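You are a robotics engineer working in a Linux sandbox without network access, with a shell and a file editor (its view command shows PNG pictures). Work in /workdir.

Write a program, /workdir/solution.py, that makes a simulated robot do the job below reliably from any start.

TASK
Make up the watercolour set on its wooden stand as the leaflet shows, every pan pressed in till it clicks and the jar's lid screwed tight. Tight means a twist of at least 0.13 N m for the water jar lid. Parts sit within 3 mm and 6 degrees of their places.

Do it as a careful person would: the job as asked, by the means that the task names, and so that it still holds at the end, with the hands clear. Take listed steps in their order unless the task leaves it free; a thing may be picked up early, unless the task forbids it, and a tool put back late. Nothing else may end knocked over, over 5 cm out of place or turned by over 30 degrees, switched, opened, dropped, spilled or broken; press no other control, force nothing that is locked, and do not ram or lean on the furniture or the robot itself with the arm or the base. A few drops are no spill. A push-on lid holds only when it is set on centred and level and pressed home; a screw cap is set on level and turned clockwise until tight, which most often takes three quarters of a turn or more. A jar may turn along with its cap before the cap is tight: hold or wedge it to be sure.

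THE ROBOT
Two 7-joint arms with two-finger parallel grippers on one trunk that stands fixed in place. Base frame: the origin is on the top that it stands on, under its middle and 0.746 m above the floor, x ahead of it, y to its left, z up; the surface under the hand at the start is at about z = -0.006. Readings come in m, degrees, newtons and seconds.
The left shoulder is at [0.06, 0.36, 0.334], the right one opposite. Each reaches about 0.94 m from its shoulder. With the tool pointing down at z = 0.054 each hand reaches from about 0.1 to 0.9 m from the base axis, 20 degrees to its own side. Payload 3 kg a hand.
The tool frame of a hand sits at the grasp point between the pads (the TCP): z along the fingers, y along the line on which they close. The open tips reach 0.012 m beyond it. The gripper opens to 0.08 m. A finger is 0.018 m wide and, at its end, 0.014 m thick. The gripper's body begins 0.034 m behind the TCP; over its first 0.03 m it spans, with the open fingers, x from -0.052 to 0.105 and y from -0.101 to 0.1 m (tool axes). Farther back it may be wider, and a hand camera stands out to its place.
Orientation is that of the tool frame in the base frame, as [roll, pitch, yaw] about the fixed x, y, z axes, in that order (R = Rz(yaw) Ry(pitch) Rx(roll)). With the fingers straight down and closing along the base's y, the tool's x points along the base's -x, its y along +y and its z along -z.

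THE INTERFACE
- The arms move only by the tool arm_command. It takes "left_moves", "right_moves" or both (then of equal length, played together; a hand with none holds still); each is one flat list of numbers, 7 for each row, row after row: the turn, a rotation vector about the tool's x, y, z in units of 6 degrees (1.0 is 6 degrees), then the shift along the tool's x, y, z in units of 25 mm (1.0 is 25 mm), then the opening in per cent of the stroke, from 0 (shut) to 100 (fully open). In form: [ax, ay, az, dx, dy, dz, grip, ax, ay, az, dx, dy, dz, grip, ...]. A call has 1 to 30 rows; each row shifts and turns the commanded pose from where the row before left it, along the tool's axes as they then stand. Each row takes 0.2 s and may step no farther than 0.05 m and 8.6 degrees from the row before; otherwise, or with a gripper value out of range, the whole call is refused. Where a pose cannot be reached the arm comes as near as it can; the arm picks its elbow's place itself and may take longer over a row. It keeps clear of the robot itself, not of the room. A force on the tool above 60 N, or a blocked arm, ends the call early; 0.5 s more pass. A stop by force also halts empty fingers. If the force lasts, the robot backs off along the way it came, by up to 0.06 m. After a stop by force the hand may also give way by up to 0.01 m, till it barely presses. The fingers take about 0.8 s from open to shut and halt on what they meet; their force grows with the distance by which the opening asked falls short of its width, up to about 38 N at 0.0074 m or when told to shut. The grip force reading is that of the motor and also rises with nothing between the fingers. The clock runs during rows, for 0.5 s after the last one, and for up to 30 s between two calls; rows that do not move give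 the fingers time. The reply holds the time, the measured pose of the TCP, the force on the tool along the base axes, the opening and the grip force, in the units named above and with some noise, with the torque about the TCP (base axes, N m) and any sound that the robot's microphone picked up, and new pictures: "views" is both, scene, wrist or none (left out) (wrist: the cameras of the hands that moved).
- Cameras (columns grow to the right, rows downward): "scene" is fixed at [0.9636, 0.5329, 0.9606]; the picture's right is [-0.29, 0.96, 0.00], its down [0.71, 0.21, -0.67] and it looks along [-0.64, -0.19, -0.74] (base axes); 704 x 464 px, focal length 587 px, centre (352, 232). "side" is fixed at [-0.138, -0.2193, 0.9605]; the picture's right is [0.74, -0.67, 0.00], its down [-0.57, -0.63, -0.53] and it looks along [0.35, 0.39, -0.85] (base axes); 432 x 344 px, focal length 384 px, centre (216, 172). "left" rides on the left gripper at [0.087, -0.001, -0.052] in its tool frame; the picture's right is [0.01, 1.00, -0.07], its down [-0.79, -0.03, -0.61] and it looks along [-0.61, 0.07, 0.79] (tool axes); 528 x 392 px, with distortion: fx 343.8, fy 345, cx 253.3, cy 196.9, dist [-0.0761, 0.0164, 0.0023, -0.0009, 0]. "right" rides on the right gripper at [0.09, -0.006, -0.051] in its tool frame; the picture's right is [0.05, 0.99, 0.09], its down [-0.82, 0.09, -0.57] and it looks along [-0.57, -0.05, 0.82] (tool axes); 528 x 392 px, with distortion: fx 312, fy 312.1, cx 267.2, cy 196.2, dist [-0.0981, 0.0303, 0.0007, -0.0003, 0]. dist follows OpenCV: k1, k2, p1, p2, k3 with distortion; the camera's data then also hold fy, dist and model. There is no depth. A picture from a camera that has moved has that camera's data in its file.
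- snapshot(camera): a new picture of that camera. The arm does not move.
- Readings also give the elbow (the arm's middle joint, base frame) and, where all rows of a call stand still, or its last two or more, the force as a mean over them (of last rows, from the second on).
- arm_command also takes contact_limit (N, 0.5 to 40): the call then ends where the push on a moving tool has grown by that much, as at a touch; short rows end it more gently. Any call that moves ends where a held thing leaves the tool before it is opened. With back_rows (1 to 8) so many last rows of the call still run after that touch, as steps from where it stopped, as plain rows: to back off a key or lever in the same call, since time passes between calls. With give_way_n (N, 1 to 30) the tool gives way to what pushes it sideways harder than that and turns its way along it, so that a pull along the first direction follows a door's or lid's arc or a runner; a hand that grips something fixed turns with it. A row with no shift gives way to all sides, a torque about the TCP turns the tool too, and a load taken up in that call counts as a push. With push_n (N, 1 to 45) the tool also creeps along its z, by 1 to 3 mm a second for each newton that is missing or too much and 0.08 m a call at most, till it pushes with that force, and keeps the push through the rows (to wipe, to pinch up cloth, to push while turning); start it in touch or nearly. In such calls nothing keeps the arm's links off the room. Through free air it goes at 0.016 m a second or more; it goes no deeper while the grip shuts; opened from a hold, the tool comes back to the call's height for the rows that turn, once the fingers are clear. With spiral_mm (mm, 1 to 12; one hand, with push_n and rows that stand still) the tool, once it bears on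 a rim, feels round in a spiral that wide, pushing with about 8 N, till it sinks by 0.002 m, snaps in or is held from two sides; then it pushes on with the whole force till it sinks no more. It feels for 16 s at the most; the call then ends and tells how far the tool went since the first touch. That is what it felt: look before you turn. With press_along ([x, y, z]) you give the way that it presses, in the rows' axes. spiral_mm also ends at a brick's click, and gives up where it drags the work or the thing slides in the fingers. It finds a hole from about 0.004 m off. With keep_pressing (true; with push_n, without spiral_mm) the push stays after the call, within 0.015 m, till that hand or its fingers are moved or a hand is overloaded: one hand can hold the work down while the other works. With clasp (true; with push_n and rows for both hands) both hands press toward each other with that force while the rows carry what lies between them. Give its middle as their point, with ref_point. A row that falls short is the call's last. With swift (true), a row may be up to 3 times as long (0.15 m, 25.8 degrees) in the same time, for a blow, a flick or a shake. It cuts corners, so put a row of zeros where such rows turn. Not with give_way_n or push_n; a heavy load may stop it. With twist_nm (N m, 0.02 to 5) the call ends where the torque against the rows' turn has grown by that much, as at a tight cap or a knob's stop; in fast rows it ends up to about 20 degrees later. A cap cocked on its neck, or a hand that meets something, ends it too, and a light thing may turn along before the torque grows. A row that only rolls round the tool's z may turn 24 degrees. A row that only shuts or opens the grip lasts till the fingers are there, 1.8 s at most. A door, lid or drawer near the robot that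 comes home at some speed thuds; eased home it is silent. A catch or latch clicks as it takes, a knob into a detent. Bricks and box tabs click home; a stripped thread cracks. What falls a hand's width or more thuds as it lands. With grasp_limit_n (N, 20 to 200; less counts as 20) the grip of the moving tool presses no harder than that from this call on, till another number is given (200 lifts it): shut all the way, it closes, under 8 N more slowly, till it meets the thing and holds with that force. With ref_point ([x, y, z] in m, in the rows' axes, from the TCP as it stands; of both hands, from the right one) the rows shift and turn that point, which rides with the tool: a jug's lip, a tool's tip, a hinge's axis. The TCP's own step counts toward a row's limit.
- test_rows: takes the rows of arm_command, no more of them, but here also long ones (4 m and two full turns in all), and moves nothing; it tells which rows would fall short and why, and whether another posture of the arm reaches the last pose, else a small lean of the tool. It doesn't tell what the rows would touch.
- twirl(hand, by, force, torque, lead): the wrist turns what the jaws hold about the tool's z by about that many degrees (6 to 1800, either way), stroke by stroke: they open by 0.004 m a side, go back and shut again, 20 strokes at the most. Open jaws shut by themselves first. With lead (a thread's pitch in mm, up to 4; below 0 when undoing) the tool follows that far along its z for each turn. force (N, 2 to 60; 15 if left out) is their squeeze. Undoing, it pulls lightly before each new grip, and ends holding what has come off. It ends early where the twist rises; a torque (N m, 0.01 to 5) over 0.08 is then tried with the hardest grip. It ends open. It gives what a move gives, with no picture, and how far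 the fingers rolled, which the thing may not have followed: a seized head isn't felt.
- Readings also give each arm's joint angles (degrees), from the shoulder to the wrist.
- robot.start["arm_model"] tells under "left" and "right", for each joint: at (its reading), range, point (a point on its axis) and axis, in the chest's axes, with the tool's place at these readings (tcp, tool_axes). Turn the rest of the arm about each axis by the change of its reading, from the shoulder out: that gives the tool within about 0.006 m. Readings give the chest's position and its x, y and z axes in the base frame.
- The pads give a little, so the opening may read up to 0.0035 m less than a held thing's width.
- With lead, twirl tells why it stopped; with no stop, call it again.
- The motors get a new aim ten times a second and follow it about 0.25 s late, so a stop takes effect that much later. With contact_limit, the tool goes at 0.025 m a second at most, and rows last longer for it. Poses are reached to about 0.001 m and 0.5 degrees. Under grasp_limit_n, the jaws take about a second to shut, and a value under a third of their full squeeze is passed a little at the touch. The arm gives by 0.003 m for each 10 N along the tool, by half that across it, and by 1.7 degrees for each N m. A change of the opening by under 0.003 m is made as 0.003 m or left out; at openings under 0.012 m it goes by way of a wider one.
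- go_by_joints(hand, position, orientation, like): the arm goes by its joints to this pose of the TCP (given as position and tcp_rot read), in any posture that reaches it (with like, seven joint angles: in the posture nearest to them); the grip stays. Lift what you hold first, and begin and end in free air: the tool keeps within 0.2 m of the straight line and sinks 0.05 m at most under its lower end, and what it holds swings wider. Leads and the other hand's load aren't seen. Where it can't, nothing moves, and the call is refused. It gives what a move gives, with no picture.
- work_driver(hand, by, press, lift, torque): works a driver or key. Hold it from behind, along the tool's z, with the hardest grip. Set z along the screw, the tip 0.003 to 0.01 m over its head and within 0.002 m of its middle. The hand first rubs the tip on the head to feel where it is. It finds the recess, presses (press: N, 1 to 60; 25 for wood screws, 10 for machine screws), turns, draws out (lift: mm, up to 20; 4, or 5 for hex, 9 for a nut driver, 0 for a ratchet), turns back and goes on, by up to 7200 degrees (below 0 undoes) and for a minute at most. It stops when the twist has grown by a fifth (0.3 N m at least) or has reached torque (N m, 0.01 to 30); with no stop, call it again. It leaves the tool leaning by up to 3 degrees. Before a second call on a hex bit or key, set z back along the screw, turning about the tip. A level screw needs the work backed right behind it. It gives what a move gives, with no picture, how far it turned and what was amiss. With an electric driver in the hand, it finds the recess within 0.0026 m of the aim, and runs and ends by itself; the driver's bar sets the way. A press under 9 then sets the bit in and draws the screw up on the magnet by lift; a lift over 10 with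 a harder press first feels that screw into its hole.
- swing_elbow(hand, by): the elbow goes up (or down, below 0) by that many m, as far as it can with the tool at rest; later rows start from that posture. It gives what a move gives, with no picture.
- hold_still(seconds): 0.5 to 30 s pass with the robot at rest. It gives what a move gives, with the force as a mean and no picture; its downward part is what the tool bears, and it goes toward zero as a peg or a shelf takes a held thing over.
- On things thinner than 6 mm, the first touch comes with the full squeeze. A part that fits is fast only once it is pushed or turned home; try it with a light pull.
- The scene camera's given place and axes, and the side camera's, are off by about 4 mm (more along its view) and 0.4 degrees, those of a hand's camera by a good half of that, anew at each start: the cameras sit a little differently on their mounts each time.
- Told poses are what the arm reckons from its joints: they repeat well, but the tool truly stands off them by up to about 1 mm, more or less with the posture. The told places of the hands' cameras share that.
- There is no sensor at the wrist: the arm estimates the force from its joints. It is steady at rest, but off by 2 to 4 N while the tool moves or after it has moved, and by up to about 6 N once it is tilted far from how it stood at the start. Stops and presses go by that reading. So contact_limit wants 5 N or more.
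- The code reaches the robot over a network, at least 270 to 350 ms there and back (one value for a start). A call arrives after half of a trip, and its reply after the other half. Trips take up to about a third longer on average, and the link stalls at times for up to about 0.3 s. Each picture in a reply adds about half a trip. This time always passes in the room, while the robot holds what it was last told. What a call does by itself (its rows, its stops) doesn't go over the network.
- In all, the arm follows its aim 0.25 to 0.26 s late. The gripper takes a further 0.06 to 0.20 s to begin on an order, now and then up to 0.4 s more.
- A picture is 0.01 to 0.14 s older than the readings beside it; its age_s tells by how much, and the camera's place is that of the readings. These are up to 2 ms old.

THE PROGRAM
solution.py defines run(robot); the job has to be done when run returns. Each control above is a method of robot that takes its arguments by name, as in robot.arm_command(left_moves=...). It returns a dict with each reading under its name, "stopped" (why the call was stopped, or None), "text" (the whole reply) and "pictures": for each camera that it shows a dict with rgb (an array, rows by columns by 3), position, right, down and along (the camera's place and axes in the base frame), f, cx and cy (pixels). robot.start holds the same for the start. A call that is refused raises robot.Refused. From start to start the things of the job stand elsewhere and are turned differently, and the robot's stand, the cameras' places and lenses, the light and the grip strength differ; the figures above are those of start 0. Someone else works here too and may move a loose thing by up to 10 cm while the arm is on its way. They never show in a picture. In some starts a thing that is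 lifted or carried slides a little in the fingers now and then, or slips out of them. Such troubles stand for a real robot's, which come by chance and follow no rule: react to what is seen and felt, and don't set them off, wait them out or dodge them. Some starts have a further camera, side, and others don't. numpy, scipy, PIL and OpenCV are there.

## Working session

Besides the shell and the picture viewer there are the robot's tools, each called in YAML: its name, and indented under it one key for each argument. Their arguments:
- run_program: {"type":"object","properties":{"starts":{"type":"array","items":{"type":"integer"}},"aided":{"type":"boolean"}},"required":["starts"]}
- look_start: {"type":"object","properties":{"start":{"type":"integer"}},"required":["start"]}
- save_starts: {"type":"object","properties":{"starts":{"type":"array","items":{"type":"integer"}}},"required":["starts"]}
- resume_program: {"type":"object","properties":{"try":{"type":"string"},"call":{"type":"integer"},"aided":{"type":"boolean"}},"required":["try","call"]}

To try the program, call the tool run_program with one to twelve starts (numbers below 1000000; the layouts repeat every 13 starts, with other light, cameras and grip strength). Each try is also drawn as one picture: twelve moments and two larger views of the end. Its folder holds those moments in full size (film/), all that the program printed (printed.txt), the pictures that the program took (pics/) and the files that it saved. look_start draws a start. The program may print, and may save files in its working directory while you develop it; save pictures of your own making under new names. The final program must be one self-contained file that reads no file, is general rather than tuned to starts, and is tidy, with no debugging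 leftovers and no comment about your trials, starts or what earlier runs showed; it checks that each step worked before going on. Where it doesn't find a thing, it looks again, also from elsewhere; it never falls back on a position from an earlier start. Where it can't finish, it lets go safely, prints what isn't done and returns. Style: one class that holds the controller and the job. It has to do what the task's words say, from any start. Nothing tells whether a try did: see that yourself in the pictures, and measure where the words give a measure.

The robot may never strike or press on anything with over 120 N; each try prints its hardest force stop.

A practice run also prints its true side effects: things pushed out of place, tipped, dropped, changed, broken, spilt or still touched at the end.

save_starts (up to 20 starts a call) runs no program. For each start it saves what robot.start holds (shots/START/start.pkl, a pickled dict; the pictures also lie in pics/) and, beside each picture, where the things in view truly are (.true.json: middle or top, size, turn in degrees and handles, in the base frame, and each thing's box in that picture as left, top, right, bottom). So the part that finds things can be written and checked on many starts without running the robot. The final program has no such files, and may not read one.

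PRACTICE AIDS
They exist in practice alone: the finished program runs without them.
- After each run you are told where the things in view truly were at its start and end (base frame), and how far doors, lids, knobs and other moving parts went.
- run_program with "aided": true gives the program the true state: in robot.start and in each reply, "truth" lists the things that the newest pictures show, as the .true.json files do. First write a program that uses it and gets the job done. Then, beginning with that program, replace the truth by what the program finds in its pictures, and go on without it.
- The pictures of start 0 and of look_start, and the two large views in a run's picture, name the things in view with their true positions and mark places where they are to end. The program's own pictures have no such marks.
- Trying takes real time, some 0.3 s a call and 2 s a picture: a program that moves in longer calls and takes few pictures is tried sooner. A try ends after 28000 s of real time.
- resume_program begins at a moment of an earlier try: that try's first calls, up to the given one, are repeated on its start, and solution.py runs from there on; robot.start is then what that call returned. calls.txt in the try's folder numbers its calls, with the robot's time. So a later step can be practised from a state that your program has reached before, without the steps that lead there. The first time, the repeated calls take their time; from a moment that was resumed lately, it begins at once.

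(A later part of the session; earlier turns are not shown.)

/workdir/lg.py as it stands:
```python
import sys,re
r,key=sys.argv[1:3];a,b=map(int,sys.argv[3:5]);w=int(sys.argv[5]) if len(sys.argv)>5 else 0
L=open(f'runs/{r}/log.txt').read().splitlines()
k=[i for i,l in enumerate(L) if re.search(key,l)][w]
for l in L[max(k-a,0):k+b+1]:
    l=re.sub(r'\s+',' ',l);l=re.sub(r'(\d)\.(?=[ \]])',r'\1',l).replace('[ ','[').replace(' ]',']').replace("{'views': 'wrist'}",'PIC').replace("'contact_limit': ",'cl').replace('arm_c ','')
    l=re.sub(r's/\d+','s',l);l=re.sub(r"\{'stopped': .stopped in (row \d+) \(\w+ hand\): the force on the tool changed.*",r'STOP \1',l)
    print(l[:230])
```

```bash
cd /workdir && cat src/45* src/50*
```

```text
# ---------------------------------------------------------------- the loose parts

SQUARELY, ALL_ROUND = range(0, 360, 90), range(0, 360, 18)
LEANS = (0, 12, -12, 24, 36, -24, 47, -32, 53, 60, 70)


def make_hold(tips, headings, leans=LEANS, cost=0.0, width=None, roll=0, short=0.0):
    """A way to hold a part: with the fingertips at that height, at any of the headings and leans.

    Width is that of a place narrower than the part; short is how far above its seat the part may be let go.
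    """
    return Record(tips=tips, turns=[(heading, lean) for lean in leans for heading in headings],
                  cost=cost, width=width, roll=roll, short=short)


def make_kind(name, extent, outline, foot, edges, paint, symmetry, holds, floor=0.0):
    """A kind of part, described standing on z = 0 and kept in a frame at its middle.

    Its top's outline and its foot serve to find it, the edges to locate it from close by and the paint spots to
    tell its colour. It is the same again after a turn by symmetry, and it starts on a floor that high above the table.
    """
    middle = shift(z=-extent[Z] / 2)
    return Record(name=name, half=np.divide(extent, 2), outline=moved(middle, outline), paint=apply(middle, paint),
                  contour=moved(middle, np.vstack([outline] + foot)), edges=moved(middle, np.vstack(edges)),
                  symmetry=symmetry, round=symmetry < 90, long=extent[X] > 100, holds=holds, floor=floor,
                  fallen=False, colour=None)


def make_stick(name, profile, paint_end):
    """A pencil or brush along x, with a profile of (x, radius) pairs; it is painted from its butt to paint_end."""
    (butt, butt_radius), shape = profile[0], shaft(4.5, profile, 2)
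    shape = shape[(shape[:, X] > paint_end) | (np.arange(len(shape)) % 6 < 2)]
    ends = [edge((x, -1.7, z), (x, 1.7, z), count) for x, z, count in ((butt, butt_radius + 4, 6), (paint_end, 8.7, 12))]
    holds = [make_hold(0.5, (0, 180), LEANS[:5], abs(roll) / 10, roll=roll, short=abs(roll) / 8)
             for roll in (0, 8, -8, 15, -15, 20, -20)]
    return make_kind(name, (184, 9, 9), np.vstack([edge((-75, y, 4.5), (75, y, 4.5), 16) for y in (-4.5, 4.5)]), [],
                     [shape] + ends, spots(np.arange(butt + 2, paint_end - 1, 2.5), (-1.5, 1.5), 4.5), 360, holds, RACK_FLOOR)


def make_fallen(name, extent, symmetry, marks=(), paint_xs=(-4, 0, 4), neck=0.0, colour=None):
    """A box-shaped part that has fallen on its head or on its side, with its top and any neck toward x."""
    length, width, height = np.subtract(extent, (neck, 0, 0))
    top = rectangle(shift(-neck / 2, z=height), length, width, 3, ANY, SKYLINE)
    foot = rectangle(shift(-neck / 2, z=0.5), length, width, 4, ANY, OUTWARD)
    sides = moved(shift(-neck / 2), posts(length, width, 2, height - 2, int(height / 7)))
    kind = make_kind(name, extent, top, [foot], [top, foot, sides, *marks], spots(paint_xs, np.arange(-2, 3) * width / 6, height),
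                     symmetry, [make_hold(height / 3, SQUARELY, LEANS[:9])])
    kind.fallen, kind.colour = True, colour
    return kind


SKYLINE = (-0.9, 0, 0.44)  # the facing of a top edge that only shows against the background
PAN_SHELL = [rectangle(shift(z=13.6), 21.3, 32.4, 2.5, INWARD), rectangle(shift(z=0.8), 21, 32, 4, ANY, OUTWARD),
             posts(21, 32, 2, 12, 2)]
PAN_PAINT = [rectangle(shift(z=14.2), 18.6, 29.8, 4, OUTWARD, (0.7, 0, 0.7)),
             rectangle(shift(z=5.3), 21.3, 32.4, 4, DOWN, OUTWARD)]
PAN, PALE_PAN = (make_kind(
    'pan', (21, 32, 14.5), rectangle(shift(z=14), 20, 31, 4, ANY, SKYLINE),
    [rectangle(shift(z=5.3), 21.3, 32.4, 4, ANY, OUTWARD)], edges,
    spots((-6, 0, 6), range(-10, 11, 5), 14.3), 180, [make_hold(6.5, SQUARELY), make_hold(10.5, (90, 270), cost=3, short=4.5)],
    TRAY_FLOOR) for edges in (PAN_SHELL + PAN_PAINT, PAN_SHELL))
ERASER = make_kind(
    'eraser', (22, 52, 16), rectangle(shift(z=15.3), 21.5, 51.5, 4), [],
    [rectangle(shift(z=15.3), 21.5, 51.5, 3), rectangle(shift(z=0.8), 22, 52, 4, ANY, OUTWARD), posts(21.5, 51.5, 2, 14, 2)],
    spots((-6, 0, 6), range(-21, 22, 7), 16), 180, [make_hold(6.5, SQUARELY)])
DISH = make_kind(
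    'dish', (48.2, 48.2, 18), circle(shift(z=17.6), 24.2, 40, INWARD), [],
    [circle(shift(z=17.6), 24, 48), circle(shift(z=17.8), 20.9, 36, OUTWARD, OUTWARD),
     circle(shift(z=0.5), 23.1, 36, ANY, OUTWARD)],
    spots(range(-14, 15, 7), range(-14, 15, 7), 17), 18, [make_hold(7, ALL_ROUND)])
JAR = make_kind(
    'jar', (42.2, 42.2, 45), rectangle(shift(z=34.7), 42.2, 42.2, 5, ANY, SKYLINE),
    [rectangle(shift(z=0.5), 42, 42, 5, ANY, OUTWARD), circle(shift(z=45), 12.6, 20, OUTWARD)],
    [rectangle(shift(z=34.7), 42.2, 42.2, 5), circle(shift(z=45), 16, 24, INWARD), circle(shift(z=45), 12.6, 24, OUTWARD),
     rectangle(shift(z=0.5), 42, 42, 5, ANY, OUTWARD), posts(42, 42, 2, 33, 4)],
    np.vstack([spots((-16, 16), (-16, 16), 35), circle(shift(z=42), 16, 12)[:, POINT]]), 90,
    [make_hold(18, SQUARELY), make_hold(36.5, ALL_ROUND, cost=2, width=32)])
LID = make_kind(
    'lid', (40, 40, 12.3), circle(shift(z=12.3), 19.6, 36, ANY, SKYLINE), [circle(shift(z=0.3), 19.9, 36, DOWN, OUTWARD)],
    [circle(shift(z=12.3), 19.6, 60, ANY, SKYLINE), circle(shift(z=0.3), 19.9, 60, DOWN, OUTWARD)],
    spots(range(-12, 13, 6), range(-12, 13, 6), 12.3), 18, [make_hold(2.5, ALL_ROUND)])
PENCIL = make_stick('pencil', [(-84, 4.4), (66, 4.4), (87, 0.4)], 66)
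WASH_BRUSH = make_stick('wash brush', [(-88, 2.6), (-62, 4.5), (55, 4.5), (74, 3.5), (81, 4.4), (95, 0.5)], 54.3)
ROUND_BRUSH = make_stick('round brush', [(-88, 2.6), (-62, 4.4), (55, 4.4), (74, 2.5), (80, 2.9), (94, 0.5)], 54.3)
FALLEN = [
    *(make_fallen('pan', (14, width, height), 360, [edge((-1.7, -width / 2, height), (-1.7, width / 2, height), 8, INWARD)],
                  (0.6, 2, 3.4)) for width, height in ((32.2, 21.2), (21.2, 32.2))),
    make_fallen('pan', (21, 32, 14.5), 180, colour='white'),
    make_fallen('eraser', (16, 52, 22), 180), make_fallen('eraser', (16, 22, 52), 180),
    make_fallen('jar', (45, 42.2, 42.2), 360, [shaft(21.1, [(13, 16), (22.5, 16)], 1.5),
                                              circle(shift(22.5, z=21.1) @ turn(Y, 90), 16, 36, ANY, OUTWARD)], (-16, -5, 6), 10.3)]

COLOURS = {
    'white': (205, 204, 198), 'yellow': (205, 182, 25), 'orange': (215, 105, 30), 'red': (175, 28, 34),
    'pink': (212, 135, 175), 'green': (35, 135, 45), 'blue': (30, 55, 165), 'grey': (130, 130, 134),
    'purple': (98, 45, 150), 'brown': (105, 56, 36), 'teal': (20, 142, 140), 'black': (32, 32, 35),
    'pale pink': (205, 165, 155), 'light blue': (140, 175, 190)}
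PRINTED = {  # the pans' colours on the leaflet, against a brightness of 100 for the wood around them
    'white': (201, 189, 171), 'yellow': (201, 141, 29), 'orange': (203, 74, 34), 'red': (151, 27, 39),
    'pink': (203, 87, 117), 'green': (35, 83, 30), 'blue': (32, 48, 127), 'grey': (91, 87, 83),
    'purple': (68, 38, 100), 'brown': (78, 38, 30), 'teal': (28, 105, 93), 'black': (28, 25, 23)}
STICKS = {'yellow': PENCIL, 'blue': WASH_BRUSH, 'red': ROUND_BRUSH}


def resized(kind, size):
    changes = {name: moved(scaling(size), getattr(kind, name)) for name in ('outline', 'contour', 'edges')}
    changes.update({name: getattr(kind, name) * size for name in ('half', 'paint', 'floor')})
    return Record(**{**vars(kind), **changes})


def fit_pose(pictures, edges, pose, spread, solids=()):
    """Fits a model's pose, known to within a spread of shifts and turns along its own axes."""
    distance = min(norm(picture.eye[:3, 3] - pose[:3, 3]) for picture in pictures)
    reach = int(min(900 * max(spread[:3]) / distance, 60)) + 4
    fit = fit_edges(pictures, lambda v, p: moved(inv(p.eye) @ pose @ to_pose(v), edges), spread, (reach, 2, 2), solids, True)
    fit.pose = pose @ to_pose(fit.values)
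    return fit


def locate(pictures, kind, pose, solids, tilt):
    """Fits a part's pose as lying level, or a stick's at its slope, unless a tilt of about that much fits clearly better."""
    if kind.long:
        fit, spread = fit_pose(pictures, kind.edges, pose, (4, 3, 0, 0, 0, 2), solids), (3, 3, 8, 0, tilt / 2, 2)
    else:
        level = shift(*pose[:3, 3]) @ turn(Z, heading_of(pose))
        fit, spread = fit_pose(pictures, kind.edges, level, (3, 3, 2, 0, 0, 4), solids), (2, 2, 2.5, tilt, tilt, 3)
    for start in [fit.pose] + [pose] * int(tilt_of(pose) > 1):
        if tilt and fit.quality < 0.9:
            tilted = fit_pose(pictures, kind.edges, start, spread, solids)
            if tilted.quality > fit.quality + 0.06 and (kind.long or tilt_of(tilted.pose) > 4):
                fit = tilted
    return fit


def slide_along(picture, kind, pose):
    """A stick's pose, either way round and shifted along it, at which its outline and its paint best meet the picture."""
    poses = np.array([pose @ flip @ shift(x) for flip in turn(Z, [0, 180]) for x in range(-44, 45, 2)])
    view = match_edges(picture, np.vstack([moved(inv(picture.eye) @ pose, kind.edges) for pose in poses]), 1.3, ())
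    outlined = np.where(view.shown, view.weights, 0.7).reshape(len(poses), -1)
    pixels = project(picture, apply(poses, kind.paint))
    colours = lookup(picture.rgb, pixels) + 10
    tints = colours / colours.mean(2, keepdims=True) - 1
    paint = np.median(tints, (0, 1))
    painted = np.where(is_free(picture, pixels), np.clip(tints @ paint / (0.8 * paint @ paint + 0.01), 0, 1), 0.7)
    return poses[(outlined.mean(1) + 1.5 * painted.reshape(len(poses), -1, 2).max(2).mean(1)).argmax()]


def footprint(kind):
    return spots(np.linspace(-1, 1, 21), np.linspace(-1, 1, 7), 0) * kind.half


def overlap(kind, pose, other):
    return norm((inv(pose) @ other)[:2, 3] / kind.half[:2]) < 1.6


def sightings(picture, kind, floor, count):
    """The poses at which the picture shows something like the kind's outline on a floor of that height."""
    eye, top = picture.eye, kind.outline[0, Z]
    distance = (floor + kind.half[Z] + top - eye[Z, 3]) / eye[Z, Z]
    plane = shift(*(eye[:3, 3] + eye[:3, Z] * distance)) @ turn(Z, heading_of(eye))
    angles = [0] if kind.round else np.arange(0, 180 if kind.long else kind.symmetry, min(6, 0.4 * distance / kind.half.max()))
    peaks = scan(picture, kind.outline, plane, (0.85 * distance, 0.7 * distance), distance / 280, angles, 10 * count)
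    poses = [pose @ shift(z=-top) for _, pose in peaks]
    if not kind.long:
        return [pose @ flip for pose in poses[:count] for flip in turn(Z, range(0, kind.symmetry, 180))]
    poses = [pose for i, pose in enumerate(poses) if not any(overlap(kind, other, pose) for other in poses[:i])]
    fits = [fit_pose([picture], shaft(0, [(-55, 4.5), (55, 4.5)], 6), pose, (0, 3, 0, 0, 0, 2)) for pose in poses[:count]]
    return [slide_along(picture, kind, fit.pose) for fit in fits if fit.quality > 0.5]


def misfit(colours, paint, light, doubt):
    """How unlike a paint most of the colours are, allowing for sheen and for a light that is only roughly known."""
    if not len(colours):
        return np.inf
    gain, sheen, hue = (grid.reshape(-1, 1) for grid in np.meshgrid(
        np.geomspace(0.25, 2.2, 30), np.linspace(0, 150, 11), np.radians(range(-15, 16, 5))))
    tints = Rotation.from_rotvec(hue * np.full(3, 3 ** -0.5)).apply(paint).clip(0)
    looks = np.minimum(np.hypot(gain * tints, sheen), 255)
    costs = (((colours[:, None] - looks) / (6 + 0.04 * looks.max(1, keepdims=True))) ** 2).sum(2)
    costs += ((np.log(gain / light) / doubt) ** 2 + (sheen / gain / 50) ** 2 + (hue / 0.12) ** 2).ravel()
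    return np.percentile(costs.min(1), 70)


# ---------------------------------------------------------------- the job

HOVER = 100.0  # how far from a part the hand begins and ends its work on it
SURVEY = [(280, 430, 0, 25), (400, 200, 0, 5), (230, 70, -40, 20)]  # the left hand's first views: x, y, heading, lean
TALL = 315.0  # how high a thing that has not been seen may stand
LET_GO = 3.5  # how much wider than a part the fingers open beside its neighbours
PRESSES = (26, 40, 52, 55)  # the presses on a pan, in N
SNUG, TIGHT, AMPLE = 0.08, 0.18, 0.25  # twists on the lid, in N m: as it bottoms, the least that will do, and the aim
GIVE = 0.31  # how far the arm gives for each newton
WIGGLES = [(0, 0), (1, 0), (-1, 0), (0, 0.8), (0, -0.8), (2.2, 0), (-2.2, 0)]  # where a part feels for its seat
LID_WIGGLES = WIGGLES + [(x * i, y * j) for x, y in ((1, 0.9), (2, 0.9), (3.2, 0.4), (0.5, 1.7)) for i in (1, -1) for j in (1, -1)]
CRAMPED, HOPELESS = 5.0, 20.0  # costs of a grip from which the stand is slid to make room, and a part is raked free
LEEWAY = 30.0  # how far the stand may be slid from its place
TRIES = 12  # how often a part is worked on at the most
LIKE, SURE = 16.0, 0.5  # the greatest colour misfit and the least edge quality of a part that is recognised


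def require(condition, trouble):
    if not condition:
        raise RuntimeError(trouble)


class WatercolourJob:
    """Drives both arms, keeps track of the things on the table and does the job."""

    def __init__(self, robot):
        self.robot = robot
        self.state = dict(robot.start)
        self.sounds = []
        self.aim = {side: self.tool(side) for side in SIDES}  # the commanded poses, which rows start from
        self.opening = {side: STROKE for side in SIDES}
        self.mount = {side: np.eye(4) for side in SIDES}  # corrections to the hand cameras' told places
        self.cast = {side: np.ones(3) for side in SIDES}  # how each hand camera shows grey
        self.side = 'left'  # the arm at work
        self.stand = self.size = self.table = self.easel = None
        self.home, self.slid = None, np.zeros(3)  # where the stand was first seen, and how far the robot has slid it
        self.backdrop = []  # as solids: the leaflet, and the room behind it, where anything may stand
        self.parts = []
        self.supports, self.rails = [], []  # as solids: the tray and the rack, and the rack's rails
        self.bare_spots = []  # where parts have lain, and others can be set down
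        self.venture = None  # the hand and the tool pose that it last set out for
        self.balked = []  # the ventures in which something went wrong
        self.work = None  # the tool pose at which the hand is at work, for as long as it is down among the things
        self.held = self.hold = self.girth = None  # the part in the fingers, its pose in the tool frame and its width

    # ------------------------------------------------------------ controller

    def call(self, control, **arguments):
        try:
            reply = getattr(self.robot, control)(**arguments)
        except self.robot.Refused as refusal:
            raise RuntimeError(f'{control} is refused ({refusal})') from refusal
        self.state.update(reply)
        self.sounds.append(str(reply.get('heard')))
        return reply

    def tool(self, side=None):
        side = side or self.side
        pose = shift(*np.multiply(self.state[side + '_position'], 1000))
        pose[:3, :3] = Rotation.from_euler('xyz', self.state[side + '_tcp_rot'], degrees=True).as_matrix()
        return pose

    def joints(self, side):
        return np.array(self.state[side + '_joint angles'], float)

    def width(self):
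        return 1000 * self.state[self.side + '_gripper_width']

    def force(self):
        return np.array(self.state[self.side + '_contact_force'], float)

    def twist(self):
        return self.state[self.side + '_ft_torque'][Z]

    def rows(self, goals, pace):
        """Rows that lead in straight lines through the goals, pace millimetres each at the most."""
        rows, here = [], self.aim[self.side]
        for goal in goals:
            start, way = here, to_vector(inv(here) @ goal)
            count = int(max(norm(way[:3]) / pace, norm(way[3:]) / 6)) + 1
            for i in range(1, count + 1):
                step = to_vector(inv(here) @ start @ to_pose(way * i / count))
                rows += [*step[3:] / 6, *step[:3] / 25, 100 * self.opening[self.side] / STROKE]
                here = here @ to_pose(step)
        return [float(number) for number in rows]

    def glide(self, *goals, pace=20.0, **options):
        """Moves the tool in straight lines through the goals; with none, it stands still for a row."""
        goals = goals or [self.aim[self.side]]
        rows = self.rows(goals, pace)
        for first in range(0, len(rows), 7 * 30):
            reply = self.call('arm_command', **{self.side + '_moves': rows[first:first + 7 * 30]}, **options)
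            if reply['stopped']:
                break
        short = norm((self.tool() - goals[-1])[:3, 3]) > 3 + 2 * GIVE * norm(self.force())
        self.aim[self.side] = self.tool() if reply['stopped'] or short else goals[-1]
        return reply

    def nudge(self, *goals, **options):
        """Glides through the goals, making up for how far the tool now stands off its commanded pose."""
        lag = inv(self.tool()) @ self.aim[self.side]
        return self.glide(*(goal @ lag for goal in goals), **options)

    def set_opening(self, opening):
        self.opening[self.side] = min(opening, STROKE)
        self.glide()

    def take_picture(self):
        data = self.glide(views='wrist')['pictures'][self.side]
        return make_picture(data, self.side, self.tool(), self.width(), self.mount[self.side])

    # ------------------------------------------------------------ keeping clear

    def fixtures(self):
        return MAST + FEET['left'] + FEET['right'] + self.backdrop

    def things(self, but=None):
        """The stand, the tray, the rack and the parts as solids."""
        if self.stand is None:
            return []
        solids = [solid(self.stand @ shift(z=-20), (*np.multiply(BOARD, self.size / 2), 20))] + self.supports[:1] + self.rails
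        solids += [solid(self.stand @ shift(*np.multiply(rest, self.size)), np.multiply(REST_HALF, self.size)) for rest in RESTS]
        for part in self.parts:
            if part.found and part is not but:
                half = part.kind.half
                solids.append(solid(part.pose, (0, 0, half[Z]), half[X]) if part.kind.round else solid(part.pose, half))
        return solids

    def tall_things(self, side, other_posture):
        """The mast, the easel and the other arm, which the controller gives a wide berth."""
        other = OTHER[side]
        balls = arm_balls(other, link_frames(other, other_posture))
        arm = [solid(shift(*ball), pad=radius) for ball, radius in zip(balls, ARM_RADII)]
        return MAST + padded(self.backdrop, 4) + padded(FEET[other], 26) + padded(arm, 20)

    def low_things(self, height=55):
        """A layer that holds what lies on the table, and the easel too for as long as that is not found."""
        return [solid(np.eye(4), (3000, 3000, TALL if self.easel is None else self.table + height))]

    def arm_gap(self, side, frames, tall):
        """The least gap between the arm in each posture and the robot or the room."""
        balls = arm_balls(side, frames)
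        return np.min([clearance(balls, ARM_RADII, tall), self_clearance(balls) - 8,
                       clearance(balls[..., WRIST_BALLS, :], ARM_RADII[WRIST_BALLS], padded(FEET[side], 10)),
                       clearance(balls[..., LOWER_BALLS, :], ARM_RADII[LOWER_BALLS],
                                 padded(self.low_things(15) + self.things(), 10))], 0)

    def best_postures(self, side, tracks):
        """For tracks of tool poses (n, k, 4, 4): the cost of each and the posture to begin it in."""
        options = postures(side, tracks)
        options = np.take_along_axis(options, np.argsort(strain(options))[..., :24, None], -2)
        costs = strain(options)
        valid = np.isfinite(costs)
        if valid.any():
            costs[valid] += crowding(self.arm_gap(side, link_frames(side, options[valid]), self.tall_things(side, PARKED)), 0, 38)
        total = costs[:, -1]
        for k in range(tracks.shape[1] - 2, -1, -1):
            steps = np.nan_to_num(np.abs(options[:, k, :, None] - options[:, k + 1, None]).max(-1))
            total = np.maximum(costs[:, k], (total[:, None] + (steps / 45) ** 2).min(-1))
        total = total + 0.2 * costs[:, 0] + np.nan_to_num(np.abs(options[:, 0] - self.joints(side)).max(-1)) / 400
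        return total.min(1), options[np.arange(len(total)), 0, total.argmin(1)]

    def hand_points(self):
        """Points on the working hand and on what it holds, in the tool frame."""
        points = gripper_points(self.width())
        if self.held:
            points = np.vstack([points, apply(self.hold, box_corners(-self.held.kind.half, self.held.kind.half))])
        return points

    def gaps(self, joints, tall):
        """For postures of the working arm: the gaps of the hand to the table's things and to the rest, and of the arm."""
        frames = link_frames(self.side, joints)
        points = apply(frames[-1], self.hand_points())
        return np.array([clearance(points, 0, self.low_things()), clearance(points, 0, tall + FEET[self.side]),
                         self.arm_gap(self.side, frames, tall)])

    def way_is_clear(self, start, end, tall):
        """Whether turning all joints evenly from one posture to the other keeps clear of everything."""
        share = np.linspace(0, 1, int(np.abs(end - start).max() / 3) + 3)[:, None]
        joints = start + share * (end - start)
        path = link_frames(self.side, joints)[-1][:, :3, 3]
        if (norm(path - path[0] - share * (path[-1] - path[0]), axis=1).max() > 180
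                or path[:, Z].min() < min(path[0, Z], path[-1, Z]) - 35):
            return False
        return all(gaps.min() >= min(22, gaps[0] - 2, gaps[-1] - 2) for gaps in self.gaps(joints, tall))

    def route(self, goal, refused):
        """Postures that lead to the goal by clear joint moves, leaving out the refused moves."""
        side = self.side
        start, tall = self.joints(side), self.tall_things(side, self.joints(OTHER[side]))
        nodes = [(swing, lean, 0, bend, 0, 180 - lean - bend, roll) for swing in range(-105, 141, 35)
                 for lean, bend in ((-55, 140), (-30, 130), (5, 100)) for roll in (-160, -50, 60)]
        for share in (0, 0.5, 1):
            near = start + share * (goal - start)
            pose = link_frames(side, near)[-1]
            aside = [shift(z=lift) @ pose for lift in (50, 120, 220, 330)] + [backed(pose, 90)]
            aside += [shift(x, y, 50) @ pose for x, y in ((-90, 0), (90, 0), (0, -90), (0, 90))]
            for options in postures(side, aside):
                costs = strain(options) + np.nan_to_num(np.abs(options - near).max(-1)) / 30
                if np.isfinite(costs.min()):
                    nodes.append(options[costs.argmin()])
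        nodes = np.vstack([start, goal, np.array(nodes)[self.gaps(nodes, tall).min(0) > 25]])
        lengths = np.abs(nodes[:, None] - nodes).max(-1) + 60
        for end in refused:
            lengths[0, np.abs(nodes - end).max(-1) < 3] = 0
        clear = set()
        while True:
            before = dijkstra(lengths, indices=0, return_predecessors=True)[1]
            require(before[1] >= 0, 'the arm has no clear way')
            chain = [1]
            while chain[0] != 0:
                chain.insert(0, before[chain[0]])
            for a, b in zip(chain, chain[1:]):
                if (a, b) not in clear and not self.way_is_clear(nodes[a], nodes[b], tall):
                    lengths[a, b] = lengths[b, a] = 0
                    break
                clear.add((a, b))
            else:
                return nodes[chain[1:]]

    def travel(self, goal):
        """Takes the arm to a posture through free air."""
        refused = []
        for _ in range(10):
            for stop in self.route(goal, refused):
                pose = link_frames(self.side, stop)[-1]
                angles = Rotation.from_matrix(pose[:3, :3]).as_euler('xyz', degrees=True)
                try:
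                    reply = self.call('go_by_joints', hand=self.side, position=(pose[:3, 3] / 1000).tolist(),
                                      orientation=angles.tolist(), like=stop.tolist())
                except RuntimeError:
                    refused.append(stop)
                    break
                self.aim[self.side], refused = self.tool() if reply['stopped'] else pose, []
                require(not reply['stopped'], 'the arm was stopped on its way')
            else:
                return
        raise RuntimeError('the arm refuses the way')

    def use(self, side):
        """Makes this arm the one at work; the other one goes out of its way."""
        if side != self.side:
            self.travel(PARKED)
            self.side = side
```

```bash
cd /workdir && cat src/60* src/70*; tail -5 mc3.out
```

```text
    # ------------------------------------------------------------ looking

    def view(self, target, distance, sides=SIDES, headings=range(0, 360, 30), leans=(12, 0, 28, -15, 45, 65)):
        """A picture of the target from the handiest pose with a free line of sight, or None; earlier leans are preferred."""
        poses = np.array([viewing(target, distance, heading, lean) for lean in leans for heading in headings])
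        around = target + spots((-25, 0, 25), (-25, 0, 25), 15)
        costs = np.repeat(0.4 * np.arange(len(leans)), len(headings))
        costs += [20 * hidden(around, (pose @ LENS)[:3, 3], self.fixtures()).mean() for pose in poses]
        costs += crowding(clearance(apply(poses, gripper_points(STROKE)), 0, self.fixtures() + self.low_things()), 15, 40)
        options = []
        for side in sides:
            efforts, starts = self.best_postures(side, poses[:, None])
            options += [(cost + 1.5 * (side != self.side), side, start) for cost, start in zip(costs + efforts, starts) if cost < 20]
        for _, side, posture in sorted(options, key=lambda option: option[0])[:4]:
            try:
                self.use(side)
                self.travel(posture)
            except RuntimeError:
                continue
            self.opening[side] = STROKE
            return self.take_picture()
        log('NO VIEW', target, distance, len(options))  #D
        return None

    def survey(self):
        """Raises both hands and takes pictures of the table from high above."""
        for self.side in SIDES:
            self.glide(shift(z=max(400 - self.tool()[Z, 3], 0)) @ self.tool(), pace=40)
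        self.use('left')
        pictures = [self.view(np.array([x, y * sign, 0]), 460 / np.cos(np.radians(32 - lean)), [side], [heading * sign], [lean])
                    for side, sign in SIDES.items() for x, y, heading, lean in SURVEY]
        return [picture for picture in pictures if picture]

    def look_around(self, middle, distance):
        """Yields pictures of the table, first of the middle and then ever farther from it."""
        middle, places = middle * [1, 1, 0], spots(range(100, 501, 200), range(-540, 541, 180), 0)
        if self.backdrop:
            places = apply(self.home, spots(range(-480, 601, 180), (-230, -30, 170), -self.home[Z, 3]))
        for target in [middle, *sorted(places, key=lambda place: norm(place - middle))]:
            picture = self.view(target, distance)
            if picture:
                yield picture

    def discover(self, finder, pictures, name):
        """What the finder makes of the pictures, with more of them taken for as long as it finds nothing."""
        more = self.look_around(np.array([350.0, 0, 0]), 520)
        while (found := finder(pictures[-8:])) is None:
            new = list(islice(more, 3))
            require(new, f'the {name} is not to be seen')
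            pictures += new
        return found

    def calibrate(self, pictures, height_spread, size_spread):
        """Fits the stand's pose and size together with how the hand cameras sit, and finds their colour casts."""
        def mount(values, side):
            return self.mount[side] @ to_pose(values[7:13] if side == 'left' else values[13:19])

        def place(values, picture):
            arm_error = shift(*values[19:].reshape(-1, 3)[[other is picture for other in pictures]][0])
            eye = arm_error @ picture.told @ mount(values, picture.side)
            return moved(inv(eye) @ self.stand @ to_pose(values) @ scaling(self.size + values[6]), STAND_EDGES)

        spread = [5, 5, height_spread, 0, 0, 2, size_spread] + [2, 2, 4, 0.25, 0.25, 0.25] * 2 + [0.4] * 3 * len(pictures)
        fit = fit_edges(pictures, place, spread, (8, 4, 3, 2), self.things()[1:])
        require(fit.quality > SURE, 'the stand cannot be measured')
        self.stand, self.size = self.stand @ to_pose(fit.values), self.size + fit.values[6]
        self.table = self.stand[Z, 3] - BOARD_HEIGHT * self.size
        self.mount = {side: mount(fit.values, side) for side in SIDES}
        for picture in pictures:
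            picture.eye = picture.told @ self.mount[picture.side]
        bare = apply(self.stand, rectangle(shift(z=-BOARD_HEIGHT), *np.add(BOARD, 70), 10)[:, POINT])
        for side in SIDES:
            greys = np.vstack([np.ones((0, 3))] + [colours_at(p, bare) + 1 for p in pictures if p.side == side])
            if len(greys):
                self.cast[side] = np.median(greys / greys.mean(1, keepdims=True), 0) / TABLE_TINT
        log('calib', fit.quality, self.stand[:3, 3], heading_of(self.stand), str(round(self.size, 4)), np.abs(fit.values[19:]).max(), *[to_vector(m) for m in self.mount.values()], *self.cast.values())  #D

    def feel_stand(self):
        """The height of the stand's top, felt with the shut fingers upright on a bare spot."""
        try:
            self.work = self.hover_over([self.stand @ shift(45, 25)], [0], 0)
        except RuntimeError:
            return self.stand[Z, 3]
        self.glide(backed(self.work, 7))
        self.glide(backed(self.work, -7), pace=1, contact_limit=6)
        height = apply(self.tool(), gripper_points(0))[:, Z].min()
        log('felt', height, self.stand[Z, 3])  #D
        self.withdraw()
        return height if abs(height - self.stand[Z, 3]) < 6 else self.stand[Z, 3]

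    def measure_stand(self, side):
        """Calibrates a hand's camera on the stand from close by."""
        pictures = []
        outward = heading_of(shift(*self.stand[:3, 3] - SHOULDER[:3, 3] * [1, -SIDES[side], 1]), 3)
        for x, distance, swing, lean in ((0, 260, 0, 25), (-50, 190, 80, 0), (50, 190, -80, 0)):
            headings = outward + swing + np.array([0, -20, 20])
            picture = self.view((self.stand @ shift(x, -25))[:3, 3], distance, [side], headings, (lean, 12, 35, 50))
            if picture:
                before = self.stand
                self.track_stand([picture], 3)
                pictures = pictures * bool(norm(to_vector(inv(before) @ self.stand)) < 10) + [picture]
        if pictures:
            self.calibrate(pictures, 3, 0.005)
            self.stand[Z, 3] = self.feel_stand()
            self.calibrate(pictures, 0.1, 0.001)

    def track_stand(self, pictures, height_spread=0.4):
        """Brings the stand's pose up to date with pictures; the first has the wider view."""
        edges, spread, solids = moved(scaling(self.size), STAND_EDGES), (3, 3, height_spread, 0, 0, 1), self.things()[1:]
        fit = fit_pose(pictures, edges, self.stand, spread, solids)
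        log('  stand', fit.quality, fit.count, fit.values)  #D
        if fit.quality < SURE:
            angles = heading_of(self.stand) + np.arange(-45, 46, 1.5)
            peaks = scan(pictures[0], edges[::2], shift(*self.stand[:3, 3]), (140, 140), 2, angles, 4)
            fit = max([fit] + [fit_pose(pictures, edges, pose, spread) for _, pose in peaks], key=lambda fit: fit.quality * fit.count)
            log('  STAND AGAIN', fit.quality, fit.count, to_vector(inv(self.stand) @ fit.pose))  #D
        self.note_stand(fit.pose)

    def note_stand(self, pose):
        """Takes this for the stand's pose; the parts on it go along."""
        for part in self.parts:
            if self.on_stand(part.pose):
                part.pose = pose @ inv(self.stand) @ part.pose
        self.stand = pose

    def on_stand(self, pose):
        return all(np.abs((inv(self.stand) @ pose)[:2, 3]) < np.multiply(BOARD, self.size / 2))

    def colours(self, picture, points, solids=()):
        return colours_at(picture, points, solids) / self.cast[picture.side]

    def read_leaflet(self):
        """Lists the parts in the order of the leaflet's steps, each with the seat that its plan gives it."""
        plan = self.easel @ PLAN
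        wells = PAN_WELLS[0] + PAN_WELLS[1]
        for distance, swing in ((240, 0), (240, 25), (240, -25), (310, 0)):
            headings = heading_of(self.easel, Y) + swing + np.array([0, -12, 12])
            picture = self.view(plan[:3, 3], distance, SIDES, headings, (-10, -20, 0, 10))
            if not picture:
                continue
            fit = fit_pose([picture], PLAN_EDGES, plan, (8, 8, 5, 1, 1, 1))
            pans, pan_misfit = self.read_colours(picture, fit.pose, wells, spots((-4, 0, 4), (-9, 0, 9), 0), PRINTED)
            sticks, stick_misfit = self.read_colours(picture, fit.pose, NOTCHES, spots(range(-40, 41, 8), [0], 0), STICKS)
            log('leaflet', fit.quality, fit.values, pans, pan_misfit, sticks, stick_misfit)  #D
            if fit.quality > SURE and max(pan_misfit, stick_misfit) < LIKE:
                break
        else:
            raise RuntimeError('the leaflet cannot be read')

        def add(step, model, colour, place, floor=-WELL_DEPTH):
            kinds = [resized(kind, self.size) for kind in [model] + FALLEN if kind.name == model.name]
            seat = shift(*np.multiply(place, self.size), floor * self.size + kinds[0].half[Z])
            likely = self.stand @ (shift(-320) if model.name == 'pan' else shift(290, -100))
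            self.parts.append(Record(name=f'{colour} {model.name}', step=step, model=model, kinds=kinds, kind=kinds[0],
                                     colour=colour, seat=seat, pose=likely, found=False, seated=False, bedded=False,
                                     cocked=False, fast=model.name not in ('pan', 'lid'), tries=0, mirages=[]))

        for index in PAN_ORDER:
            add(index // 6, PALE_PAN if pans[index] in ('white', 'pink') else PAN, pans[index], wells[index])
        add(2, ERASER, 'pale pink', ERASER_WELL)
        for well in DISH_WELLS:
            add(2, DISH, 'white', well)
        add(2, JAR, 'light blue', JAR_WELL)
        for colour, notch in zip(sticks, NOTCHES):
            add(3, STICKS[colour], colour, notch, NOTCH_FLOOR)
        add(3, LID, 'black', JAR_WELL, LID_FLOOR)

    def read_colours(self, picture, plan, places, patch, names):
        """Which of the colours the plan shows at each of the places, and the worst misfit."""
        costs = []
        for place in places:
            beside = spots(patch[:, X], np.multiply((-1, 1), patch[:, Y].max() + 13), 0)
            paint, wood = (self.colours(picture, apply(plan @ shift(*place), points)) for points in (patch, beside))
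            light = np.median(np.append(wood.mean(1), 100)) / 100
            costs.append([min(misfit(paint / max(light, 0.05), PRINTED[name], 1, 0.2), 1e3) for name in names])
        rows, columns = linear_sum_assignment(costs)
        return [list(names)[column] for column in columns], np.array(costs)[rows, columns].max()

    def misfits(self, parts, kind, picture, pose, solids):
        """How unlike each of the parts' paint the picture is at that pose, going by the light on the floor around it."""
        ring = rectangle(shift(z=-kind.half[Z]), *2 * kind.half[:2] + 24, 8)[:, POINT]
        light = max(np.median(np.append(self.colours(picture, apply(pose, ring)).max(1), 130)) / 130, 0.2) ** 0.7
        paint = self.colours(picture, apply(pose, kind.paint), solids)
        return np.array([misfit(paint, COLOURS[kind.colour or part.colour], light, 0.35) for part in parts])

    def strays(self, kind, picture):
        """Yields poses at which the picture shows something like the kind, lying on whatever is beneath it."""
        eye, ground = picture.eye[:3, 3], self.things() + self.supports
        floors = self.table + np.arange(34, -0.1, -0.5)
        known = [part.pose[:3, 3] + part.kind.half * UP - eye for part in self.parts if part.found and part.kind.name == kind.name]
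        for pose in sightings(picture, kind, self.table + 14, 60 if kind.name == 'pan' else 15):
            ray = pose[:3, 3] + kind.half * UP - eye
            feet = eye + np.outer((floors + 2 * kind.half[Z] - eye[Z]) / ray[Z], ray) - 2 * kind.half * UP
            pose[:3, 3] = feet[np.argmax(np.r_[distances(feet[:-1], ground).min(1) <= 0, True])] + kind.half * UP
            if all(norm(np.cross(ray, top)) / norm(ray) > (13 if kind.fallen else 7) for top in known):
                yield pose

    def oddness(self, part, pose):
        """The cost of supposing a lost part far from where it was lost, on another part or at the robot's feet."""
        way = norm(pose[:2, 3] - part.pose[:2, 3])
        on_other = any(overlap(other.kind, other.pose, pose) for other in self.parts if other.found)
        at_feet = distances(pose[:3, 3] * [1, 1, 0], PLATES + self.fixtures()).min() < 8
        return np.interp(way, (15, 40, 120, 320), (-3, 0, 0, 5)) + 3 * on_other + 5 * at_feet + tilt_of(pose) / 10

    def leads(self, parts, pictures, anywhere):
        """What may be one of the parts, which are of one model: fits to the pictures with a cost for each part.

        They are looked for upright on the floor that they start on or, with anywhere, lying anyhow on anything.
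        """
        picture, upright, fixtures = pictures[0], parts[0].kinds[0], self.fixtures()
        eye, solids = picture.eye[:3, 3], fixtures + self.things()
        if anywhere:
            guesses = [(upright, self.stand @ part.seat) for part in parts]
            guesses += [(kind, pose) for kind in parts[0].kinds for pose in self.strays(kind, picture)]
        else:
            count = 3 * sum(part.kind.name == upright.name for part in self.parts) + 8
            guesses = [(upright, pose) for pose in sightings(picture, upright, self.table + upright.floor, count)]
        found = []
        for kind, pose in guesses:
            if distances(pose[:3, 3], solids).min() < -4 or self.misfits(parts, kind, picture, pose, ()).min() > 3 * LIKE:
                continue
            near = norm(pose[:3, 3] - eye) < 360
            if near or kind.long:
                fit = locate([picture], kind, pose, solids, 10 * anywhere)
            else:
                fit = fit_pose([picture], kind.contour, pose, (3, 3, 2, 0, 0, 4), solids)
            fit.pose[:3, 3] = eye + (fit.pose[:3, 3] - eye) * (pose[Z, 3] - eye[Z]) / (fit.pose[Z, 3] - eye[Z])
            if fit.quality > SURE and len(pictures) > 1:
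                fit = locate(pictures, kind, fit.pose, solids, 10)
            if fit.quality > SURE and fit.shown > 0.45:
                fit.kind, fit.near, misfits = kind, near, self.misfits(parts, kind, picture, fit.pose, fixtures)
                doubt = 25 * (1 - fit.quality) + 10 * (1 - fit.shown) + 3 * kind.fallen + anywhere * self.oddness(parts[0], fit.pose)
                doubt += 3 * sum(norm(place - fit.pose[:2, 3]) < 10 for place in parts[0].mirages)
                fit.costs = np.where(misfits < LIKE, misfits + doubt, np.inf)
                found += [fit] * bool(np.isfinite(fit.costs).any())
        return found

    def close_ups(self, target, distance, twice):
        """Pictures of the target; a second one is from another side."""
        first = self.view(target, distance)
        second = first and twice and self.view(target, distance, SIDES, heading_of(first.tool) + np.arange(-120, 121, 30))
< truncated lines 242-248 >
...part in self.parts if part.found and part.kind.name == 'pan']
            way = norm(fit.pose[:2, 3] - np.median([pan.pose[:2, 3] for pan in pans], 0))
            return np.clip(way / 10 - 18, 0, 12) if kind.name == 'pan' and not self.supports else 0

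        kind = parts[0].kinds[0]
        leads = sorted((lead for picture in pictures for lead in self.leads(parts, [picture], anywhere)),
                       key=lambda lead: lead.costs.min())
        seen, chosen, best = [], {}, np.full(len(parts), limit)
        for _ in range(6):
            leads = [lead for lead in leads if (lead.costs < best - 2).any()]
            if not leads:
                break
            first = target = leads[0].pose[:3, 3]
            places = np.array([lead.pose[:3, 3] for lead in leads[:2 * len(parts) - 1]])
            for _ in range(2):
                target = places[norm(places - target, axis=1) < 130].mean(0)
            close = self.close_ups(target, 205 + 4 * len(parts) + kind.half[X] / 2, anywhere)
            leads = [lead for lead in leads if norm(lead.pose[:3, 3] - first) > 15]
            for new in self.leads(parts, close, anywhere) if close else []:
                if new.near and all(new.costs.min() < old.costs.min() for old in seen if overlap(kind, old.pose, new.pose)):
                    seen = [old for old in seen if not overlap(kind, old.pose, new.pose)] + [new]
            costs = np.minimum([fit.costs + straying(fit) for fit in seen] + [np.full(len(parts), limit)] * len(parts), 100).T
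            best = costs[linear_sum_assignment(costs)]
            chosen = {i: seen[k] for i, k in zip(*linear_sum_assignment(costs)) if k < len(seen)}
            settled = [fit.pose for fit in seen if fit.shown > 0.9 and fit.costs.min() < 10]
            leads = [lead for lead in leads if not any(overlap(kind, pose, lead.pose) for pose in settled)]
        for i, fit in chosen.items():
            parts[i].kind, parts[i].pose, parts[i].found = fit.kind, fit.pose, True
            log('found', parts[i].name, fit.pose[:3, 3], round(heading_of(fit.pose)), 'q', fit.quality, fit.shown, 'cost', fit.costs[i], np.sort(fit.costs)[:2], 'FALLEN' * fit.kind.fallen, fit.kind.half, tilt_of(fit.pose))  #D

    def search(self, parts, pictures):
        """Finds parts of one model in the pictures or, failing that, in more and more of them."""
        def missing():
            return [part for part in parts if not part.found]

        for limit in (14.0, 22.0):
            if missing():
                self.follow_up(missing(), pictures, limit, False)
        more, pictures = self.look_around(min(parts, key=lambda part: part.found).pose[:3, 3], 300), list(pictures)
        for count, limit in ((5, 11.0), (100, 14.0), (0, 16.0)):
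            if missing():
                self.follow_up(missing(), pictures, limit, True)
            some = islice(more, count)
            while missing() and (picture := next(some, None)):
                pictures.append(picture)
                self.follow_up(missing(), [picture], limit, True)
        for part in missing():
            part.tries, part.mirages = part.tries + TRIES // 2, []
            raise RuntimeError(f'the {part.name} is not to be seen')

    def support_of(self, parts, margin):
        """The frame in the middle of the top of what the parts lie on, and that as a solid."""
        middle = np.median([part.pose[:3, 3] for part in parts], 0)
        poses = sorted((part.pose for part in parts), key=lambda pose: norm(pose[:3, 3] - middle))
        frame = shift(*poses[0][:2, 3], self.table + parts[0].kind.floor) @ turn(Z, heading_of(poses[0]))
        places = apply(inv(frame), [pose[:3, 3] for pose in poses])[:, :2]
        places = places[norm(places, axis=1) < 160]
        frame = frame @ shift(*(places.min(0) + places.max(0)) / 2)
        return frame, solid(frame @ shift(z=-20), (*np.ptp(places, axis=0) / 2 + margin, 20))

    def fence_off(self):
        """Notes the leaflet and all that lies behind it as out of bounds."""
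        size, self.home = norm(self.easel[:3, X]), self.stand.copy()
        rear = (inv(self.home) @ self.easel)[Y, 3] + EASEL_DEPTH
        self.backdrop = [solid(self.easel @ SHEET @ scaling(1 / size) @ shift(z=-40), (*np.multiply(SHEET_SIZE, size / 2) + 4, 40)),
                         solid(self.home @ shift(y=rear + 1000), (2000, 1000, TALL))]

    def take_stock(self):
        """Finds the stand, the leaflet and all the parts."""
        pictures = self.survey()
        self.stand, self.size = self.discover(find_stand, pictures, 'stand')
        self.calibrate(pictures, 5, 0.02)
        self.easel = self.discover(lambda some: find_easel(some, self.stand, self.table), pictures, 'leaflet')
        self.fence_off()
        log('easel', (inv(self.stand) @ self.easel)[:3, 3], heading_of(inv(self.stand) @ self.easel), norm(self.easel[:3, X]))  #D
        for side in (self.side, OTHER[self.side]):
            self.measure_stand(side)
        self.read_leaflet()
        for picture in pictures:
            picture.eye = picture.told @ self.mount[picture.side]
        for model in (PENCIL, WASH_BRUSH, ROUND_BRUSH, JAR, DISH, ERASER, LID, PAN, PALE_PAN):
            self.search([part for part in self.parts if part.model is model], pictures)
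        tray, tray_solid = self.support_of([part for part in self.parts if part.kind.name == 'pan'], (35, 35))
        rack, rack_solid = self.support_of([part for part in self.parts if part.kind.long], (55, 20))
        self.supports = [tray_solid, rack_solid]
        self.rails = [solid(rack @ shift(x * self.size, z=-15), (5, 65, 20)) for x in (-50, 50)]
        self.bare_spots = [np.r_[part.pose[:2, 3], self.table] for part in self.parts if not part.kind.floor] + [tray[:3, 3]]

    # ------------------------------------------------------------ planning

    def efforts(self, side, tools, openings, part=None):
        """The cost of bringing the fingers to each of the tool poses, and the posture to hover in before it."""
        tracks = np.stack([backed(tools, way) for way in (HOVER, 60, 20, 0)], 1)
        costs = 5 * (1 + tools[:, Z, Z])
        things, fixtures = self.things(part) + PLATES, self.fixtures() + padded(FEET['left'] + FEET['right'], 10)
        for i, (track, opening) in enumerate(zip(tracks, openings)):
            points = gripper_points(opening)
            margins, camera, points = 4 * (points[:, Z] < -30), points[:, X] > 70, apply(track, points)
            costs[i] += crowding((points[..., Z] - margins).min() - self.table, -2, 0)
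            costs[i] += crowding((distances(points, things) - margins[:, None]).min((0, 1)), -1, 5).sum()
            costs[i] += crowding(min(distances(points, fixtures).min(), (distances(points, BERTHS).min(2) + 11 * camera).min()), 2, 20)
            costs[i] += sum(6 / (1 + (norm(to_vector(inv(pose) @ track[-1])) / 12) ** 2) for hand, pose in self.balked if hand == side)
        starts, clear = np.zeros((len(tools), 7)), np.isfinite(costs)
        if clear.any():
            more, starts[clear] = self.best_postures(side, tracks[clear][:, [0, 2, 3]])
            costs[clear] += more
        return costs, starts

    def hover_over(self, places, leans, opening, part=None, headings=None):
        """Takes a hand over the first of the places that its fingertips are to pass, and returns its tool pose there."""
        tools = np.array([tips_at(0, heading, lean, over=(-8 * np.sign(lean), 0, 11))
                          for lean in leans for heading in headings or range(0, 360, 30 // len(places))])
        options = []
        for side in SIDES:
            costs, starts = zip(*(self.efforts(side, place @ tools, [opening] * len(tools), part) for place in places))
            costs = np.max(costs, 0) + np.nan_to_num(np.abs(starts[-1] - starts[0]).max(1)) / 100 + 1.5 * (side != self.side)
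            options += [(cost, side, tool, start) for cost, tool, start in zip(costs, places[0] @ tools, starts[0])]
        cost, side, tool, start = min(options, key=lambda option: option[0])
        require(np.isfinite(cost), 'no hand gets there')
        self.head_for(side, start, tool)
        self.opening[side] = opening
        return tool

    def head_for(self, side, posture, tool):
        """Takes an arm to the posture in which it hovers before the tool pose."""
        self.venture = side, tool
        self.use(side)
        self.travel(posture)

    def grips_at(self, part, spot=None):
        """The ways to hold the part at a spot, or else in its seat, with their costs."""
        kind, found = part.kind, []
        for hold in kind.holds:
            pose = shift(z=hold.short) @ self.stand @ part.seat if spot is None else spot
            grips = np.array([tips_at(hold.tips * self.size - kind.half[Z], *angles, hold.roll) for angles in hold.turns])
            widths = np.array([hold.width * self.size if hold.width else 2 * kind.half[X if heading % 180 else Y]
                               for heading, _ in hold.turns])
            for side in SIDES:
                costs, starts = self.efforts(side, pose @ grips, widths + LET_GO, part)
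                found += [Record(cost=cost + hold.cost, side=side, hold=hold, heading=heading, lean=lean, grip=grip, width=width,
                                 posture=start, spot=spot) for (heading, lean), grip, width, cost, start
                          in zip(hold.turns, grips, widths, costs, starts) if np.isfinite(cost)]
        return found

    def best_move(self, kind, takes, puts):
        """The cheapest pair of a grip to take a part with and one to put it down with that are the same hold on it."""
        moves = [Record(cost=take.cost + put.cost + 0.7 * (take.side != self.side), take=take, put=put)
                 for take in takes for put in puts if take.lean == put.lean and take.side == put.side
                 and take.hold.tips == put.hold.tips and (take.heading - put.heading) % kind.symmetry == 0]
        return min(moves, key=lambda move: move.cost, default=Record(cost=np.inf))

    def waysides(self, part, tipped=0):
        """Yields poses in which the part can be set down on a bare spot, tipped toward its base by that angle."""
        half, others = part.kind.half, self.things(part) + self.fixtures()
        for spot in [(self.stand @ shift(65 * self.size, 25 * self.size))[:3, 3]] + self.bare_spots:
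            for heading in SQUARELY if part.kind.fallen else [0]:
                pose = shift(*spot) @ turn(Z, heading_of(self.stand) + heading)
                if distances(apply(pose, footprint(part.kind)) + (0, 0, 7), others).min() > 5:
                    pose = pose @ turn(Y, -tipped)
                    yield shift(z=np.abs(pose[Z, :3]) @ half) @ pose

    def ways_out(self, part):
        """Yields the clear slides that take a part to where a hand can grip it, short ones and those along its axes first."""
        shape, others = apply(part.pose, footprint(part.kind)), self.things(part) + self.fixtures() + PLATES
        room = min(distances(shape, others).min() - 4, 1)
        for length in (20, 40, 70, 120, 190, 260, 340, 420):
            angles = sorted(np.linspace(0, 360, 4 * (length // 12 + 2), False), key=lambda angle: -abs(angle % 90 - 45))
            for way in length * turn(Z, heading_of(part.pose) + angles)[:, :3, X]:
                end = shift(*way) @ part.pose
                if (distances(shape + np.linspace(0, way, length // 5)[:, None], others).min() > room
                        and self.on_stand(end) == self.on_stand(part.pose)
                        and any(take.cost < 8 for take in self.grips_at(part, end))):
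                    yield way

    def rakings(self, part):
        """Yields the fingertips' way, where they touch down and how far they then lift: behind a stick, or on a part's top."""
        middle, rise = part.pose[:3, 3], np.abs(part.pose[Z, :3]) @ part.kind.half * np.array(UP)
        shape = apply(turn_of(part.pose), footprint(part.kind)) * [1, 1, 0]
        for way in self.ways_out(part):
            ahead = way / norm(way)
            across = np.cross(UP, ahead)
            rear = shape[np.argmin(shape @ ahead + 2 * np.abs(shape @ across))]
            touches = [(way + 18 * ahead, rear - 19 * ahead - rise + (0, 0, 2), 2.5)] * part.kind.long + [(way, rise, -2.5)]
            for travel, touch, lift in touches:
                yield from ((travel, middle + touch + aside * across, lift) for aside in (0, 6, -6))

    def way_to_room(self, part):
        """The clear slide of the stand that best makes room for a hand at a part's seat; nil unless that is cramped."""
        def cost(way):
            self.note_stand(shift(*way) @ stand)
            least = min((put.cost for put in self.grips_at(part)), default=np.inf)
            self.note_stand(stand)
            return least + way.any() + norm(way) / 80

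        stand, ways, others = self.stand, [np.zeros(3)], self.things()[1:] + self.fixtures() + PLATES
        if cost(ways[0]) < CRAMPED:
            return ways[0]
        rim = apply(stand, rectangle(shift(z=-14), *np.multiply(BOARD, self.size), 6)[:, POINT])
        room = np.minimum(distances(rim, others).min(0) - 2, 3)
        ends = turn(Z, heading_of(stand) + np.arange(0, 360, 30))[:, :3, X]
        for way in np.vstack([LEEWAY * ends, LEEWAY / 2 * ends, ways]) - self.slid:
            ways += [way] * all(distances(rim + np.linspace(0, way, 6)[:, None], others).min((0, 1)) > room)
        return min(ways, key=cost)

    def plan(self, part, takes):
        """The next move for a part: onto its base if it has fallen, else to its seat; or to a spot on the way to that."""
        kind = part.kind
        if kind.fallen:
            puts = [put for pose in islice(self.waysides(part, 70), 12) for put in self.grips_at(part, pose)]
        else:
            puts = self.grips_at(part)
        require(puts, f'no hand gets at the place of the {part.name}')
        best = self.best_move(kind, takes, puts)
        for pose in self.waysides(part):
            if best.cost > 4 + min(take.cost for take in takes) + min(put.cost for put in puts):
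                there = self.grips_at(part, pose)
                move = self.best_move(kind, takes, there)
                move.cost += self.best_move(kind, there, puts).cost + 2
                best = min(best, move, key=lambda option: option.cost)
        require(np.isfinite(best.cost), f'no hand can bring the {part.name} to its place')
        log('PLAN', part.name, best.take.side, best.take.heading, best.put.heading, 'lean', best.take.lean, 'tips', round(best.take.hold.tips, 1), best.take.hold.roll, 'cost', best.take.cost, best.put.cost, None if best.put.spot is None else best.put.spot[:3, 3], best.take.posture.round(), best.put.posture.round())  #D
        return best

92: L3 [332. 168.] -89 
93: L8 [351. -85.] -88 
94: L0 [315. 109.] -89 
95: L3 [334. 170.] -89 
96: L10 [328. 166.] -93 
```

```bash
cd /workdir && pgrep -af mc3; ls runs | tail -12; ls runs/036_start216 runs/036_start216/pics | head -30; python lg.py runs/036_start216 'PLAN black lid' 14 40 | cut -c1-220
```

```text
034_start201
034_start203
035_start138
035_start201
035_start203
035_start214
036_start199
036_start200
036_start204
036_start205
036_start207
036_start216
runs/036_start216:
calls.txt
film
film.png
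log.txt
pics
printed.txt
shots.pkl
solution.py
state.pkl

runs/036_start216/pics:
000_left.json
000_left.png
000_right.json
000_right.png
000_scene.json
000_scene.png
000_side.json
000_side.png
007_left.json
007_left.png
010_left.json
010_left.png
012_left.json
012_left.png
016_right.json
016_right.png
019_right.json
019_right.pngTraceback (most recent call last):
  File "/workdir/lg.py", line 3, in <module>
    L=open(f'runs/{r}/log.txt').read().splitlines()
      ~~~~^^^^^^^^^^^^^^^^^^^^^
FileNotFoundError: [Errno 2] No such file or directory: 'runs/runs/036_start216/log.txt'
```

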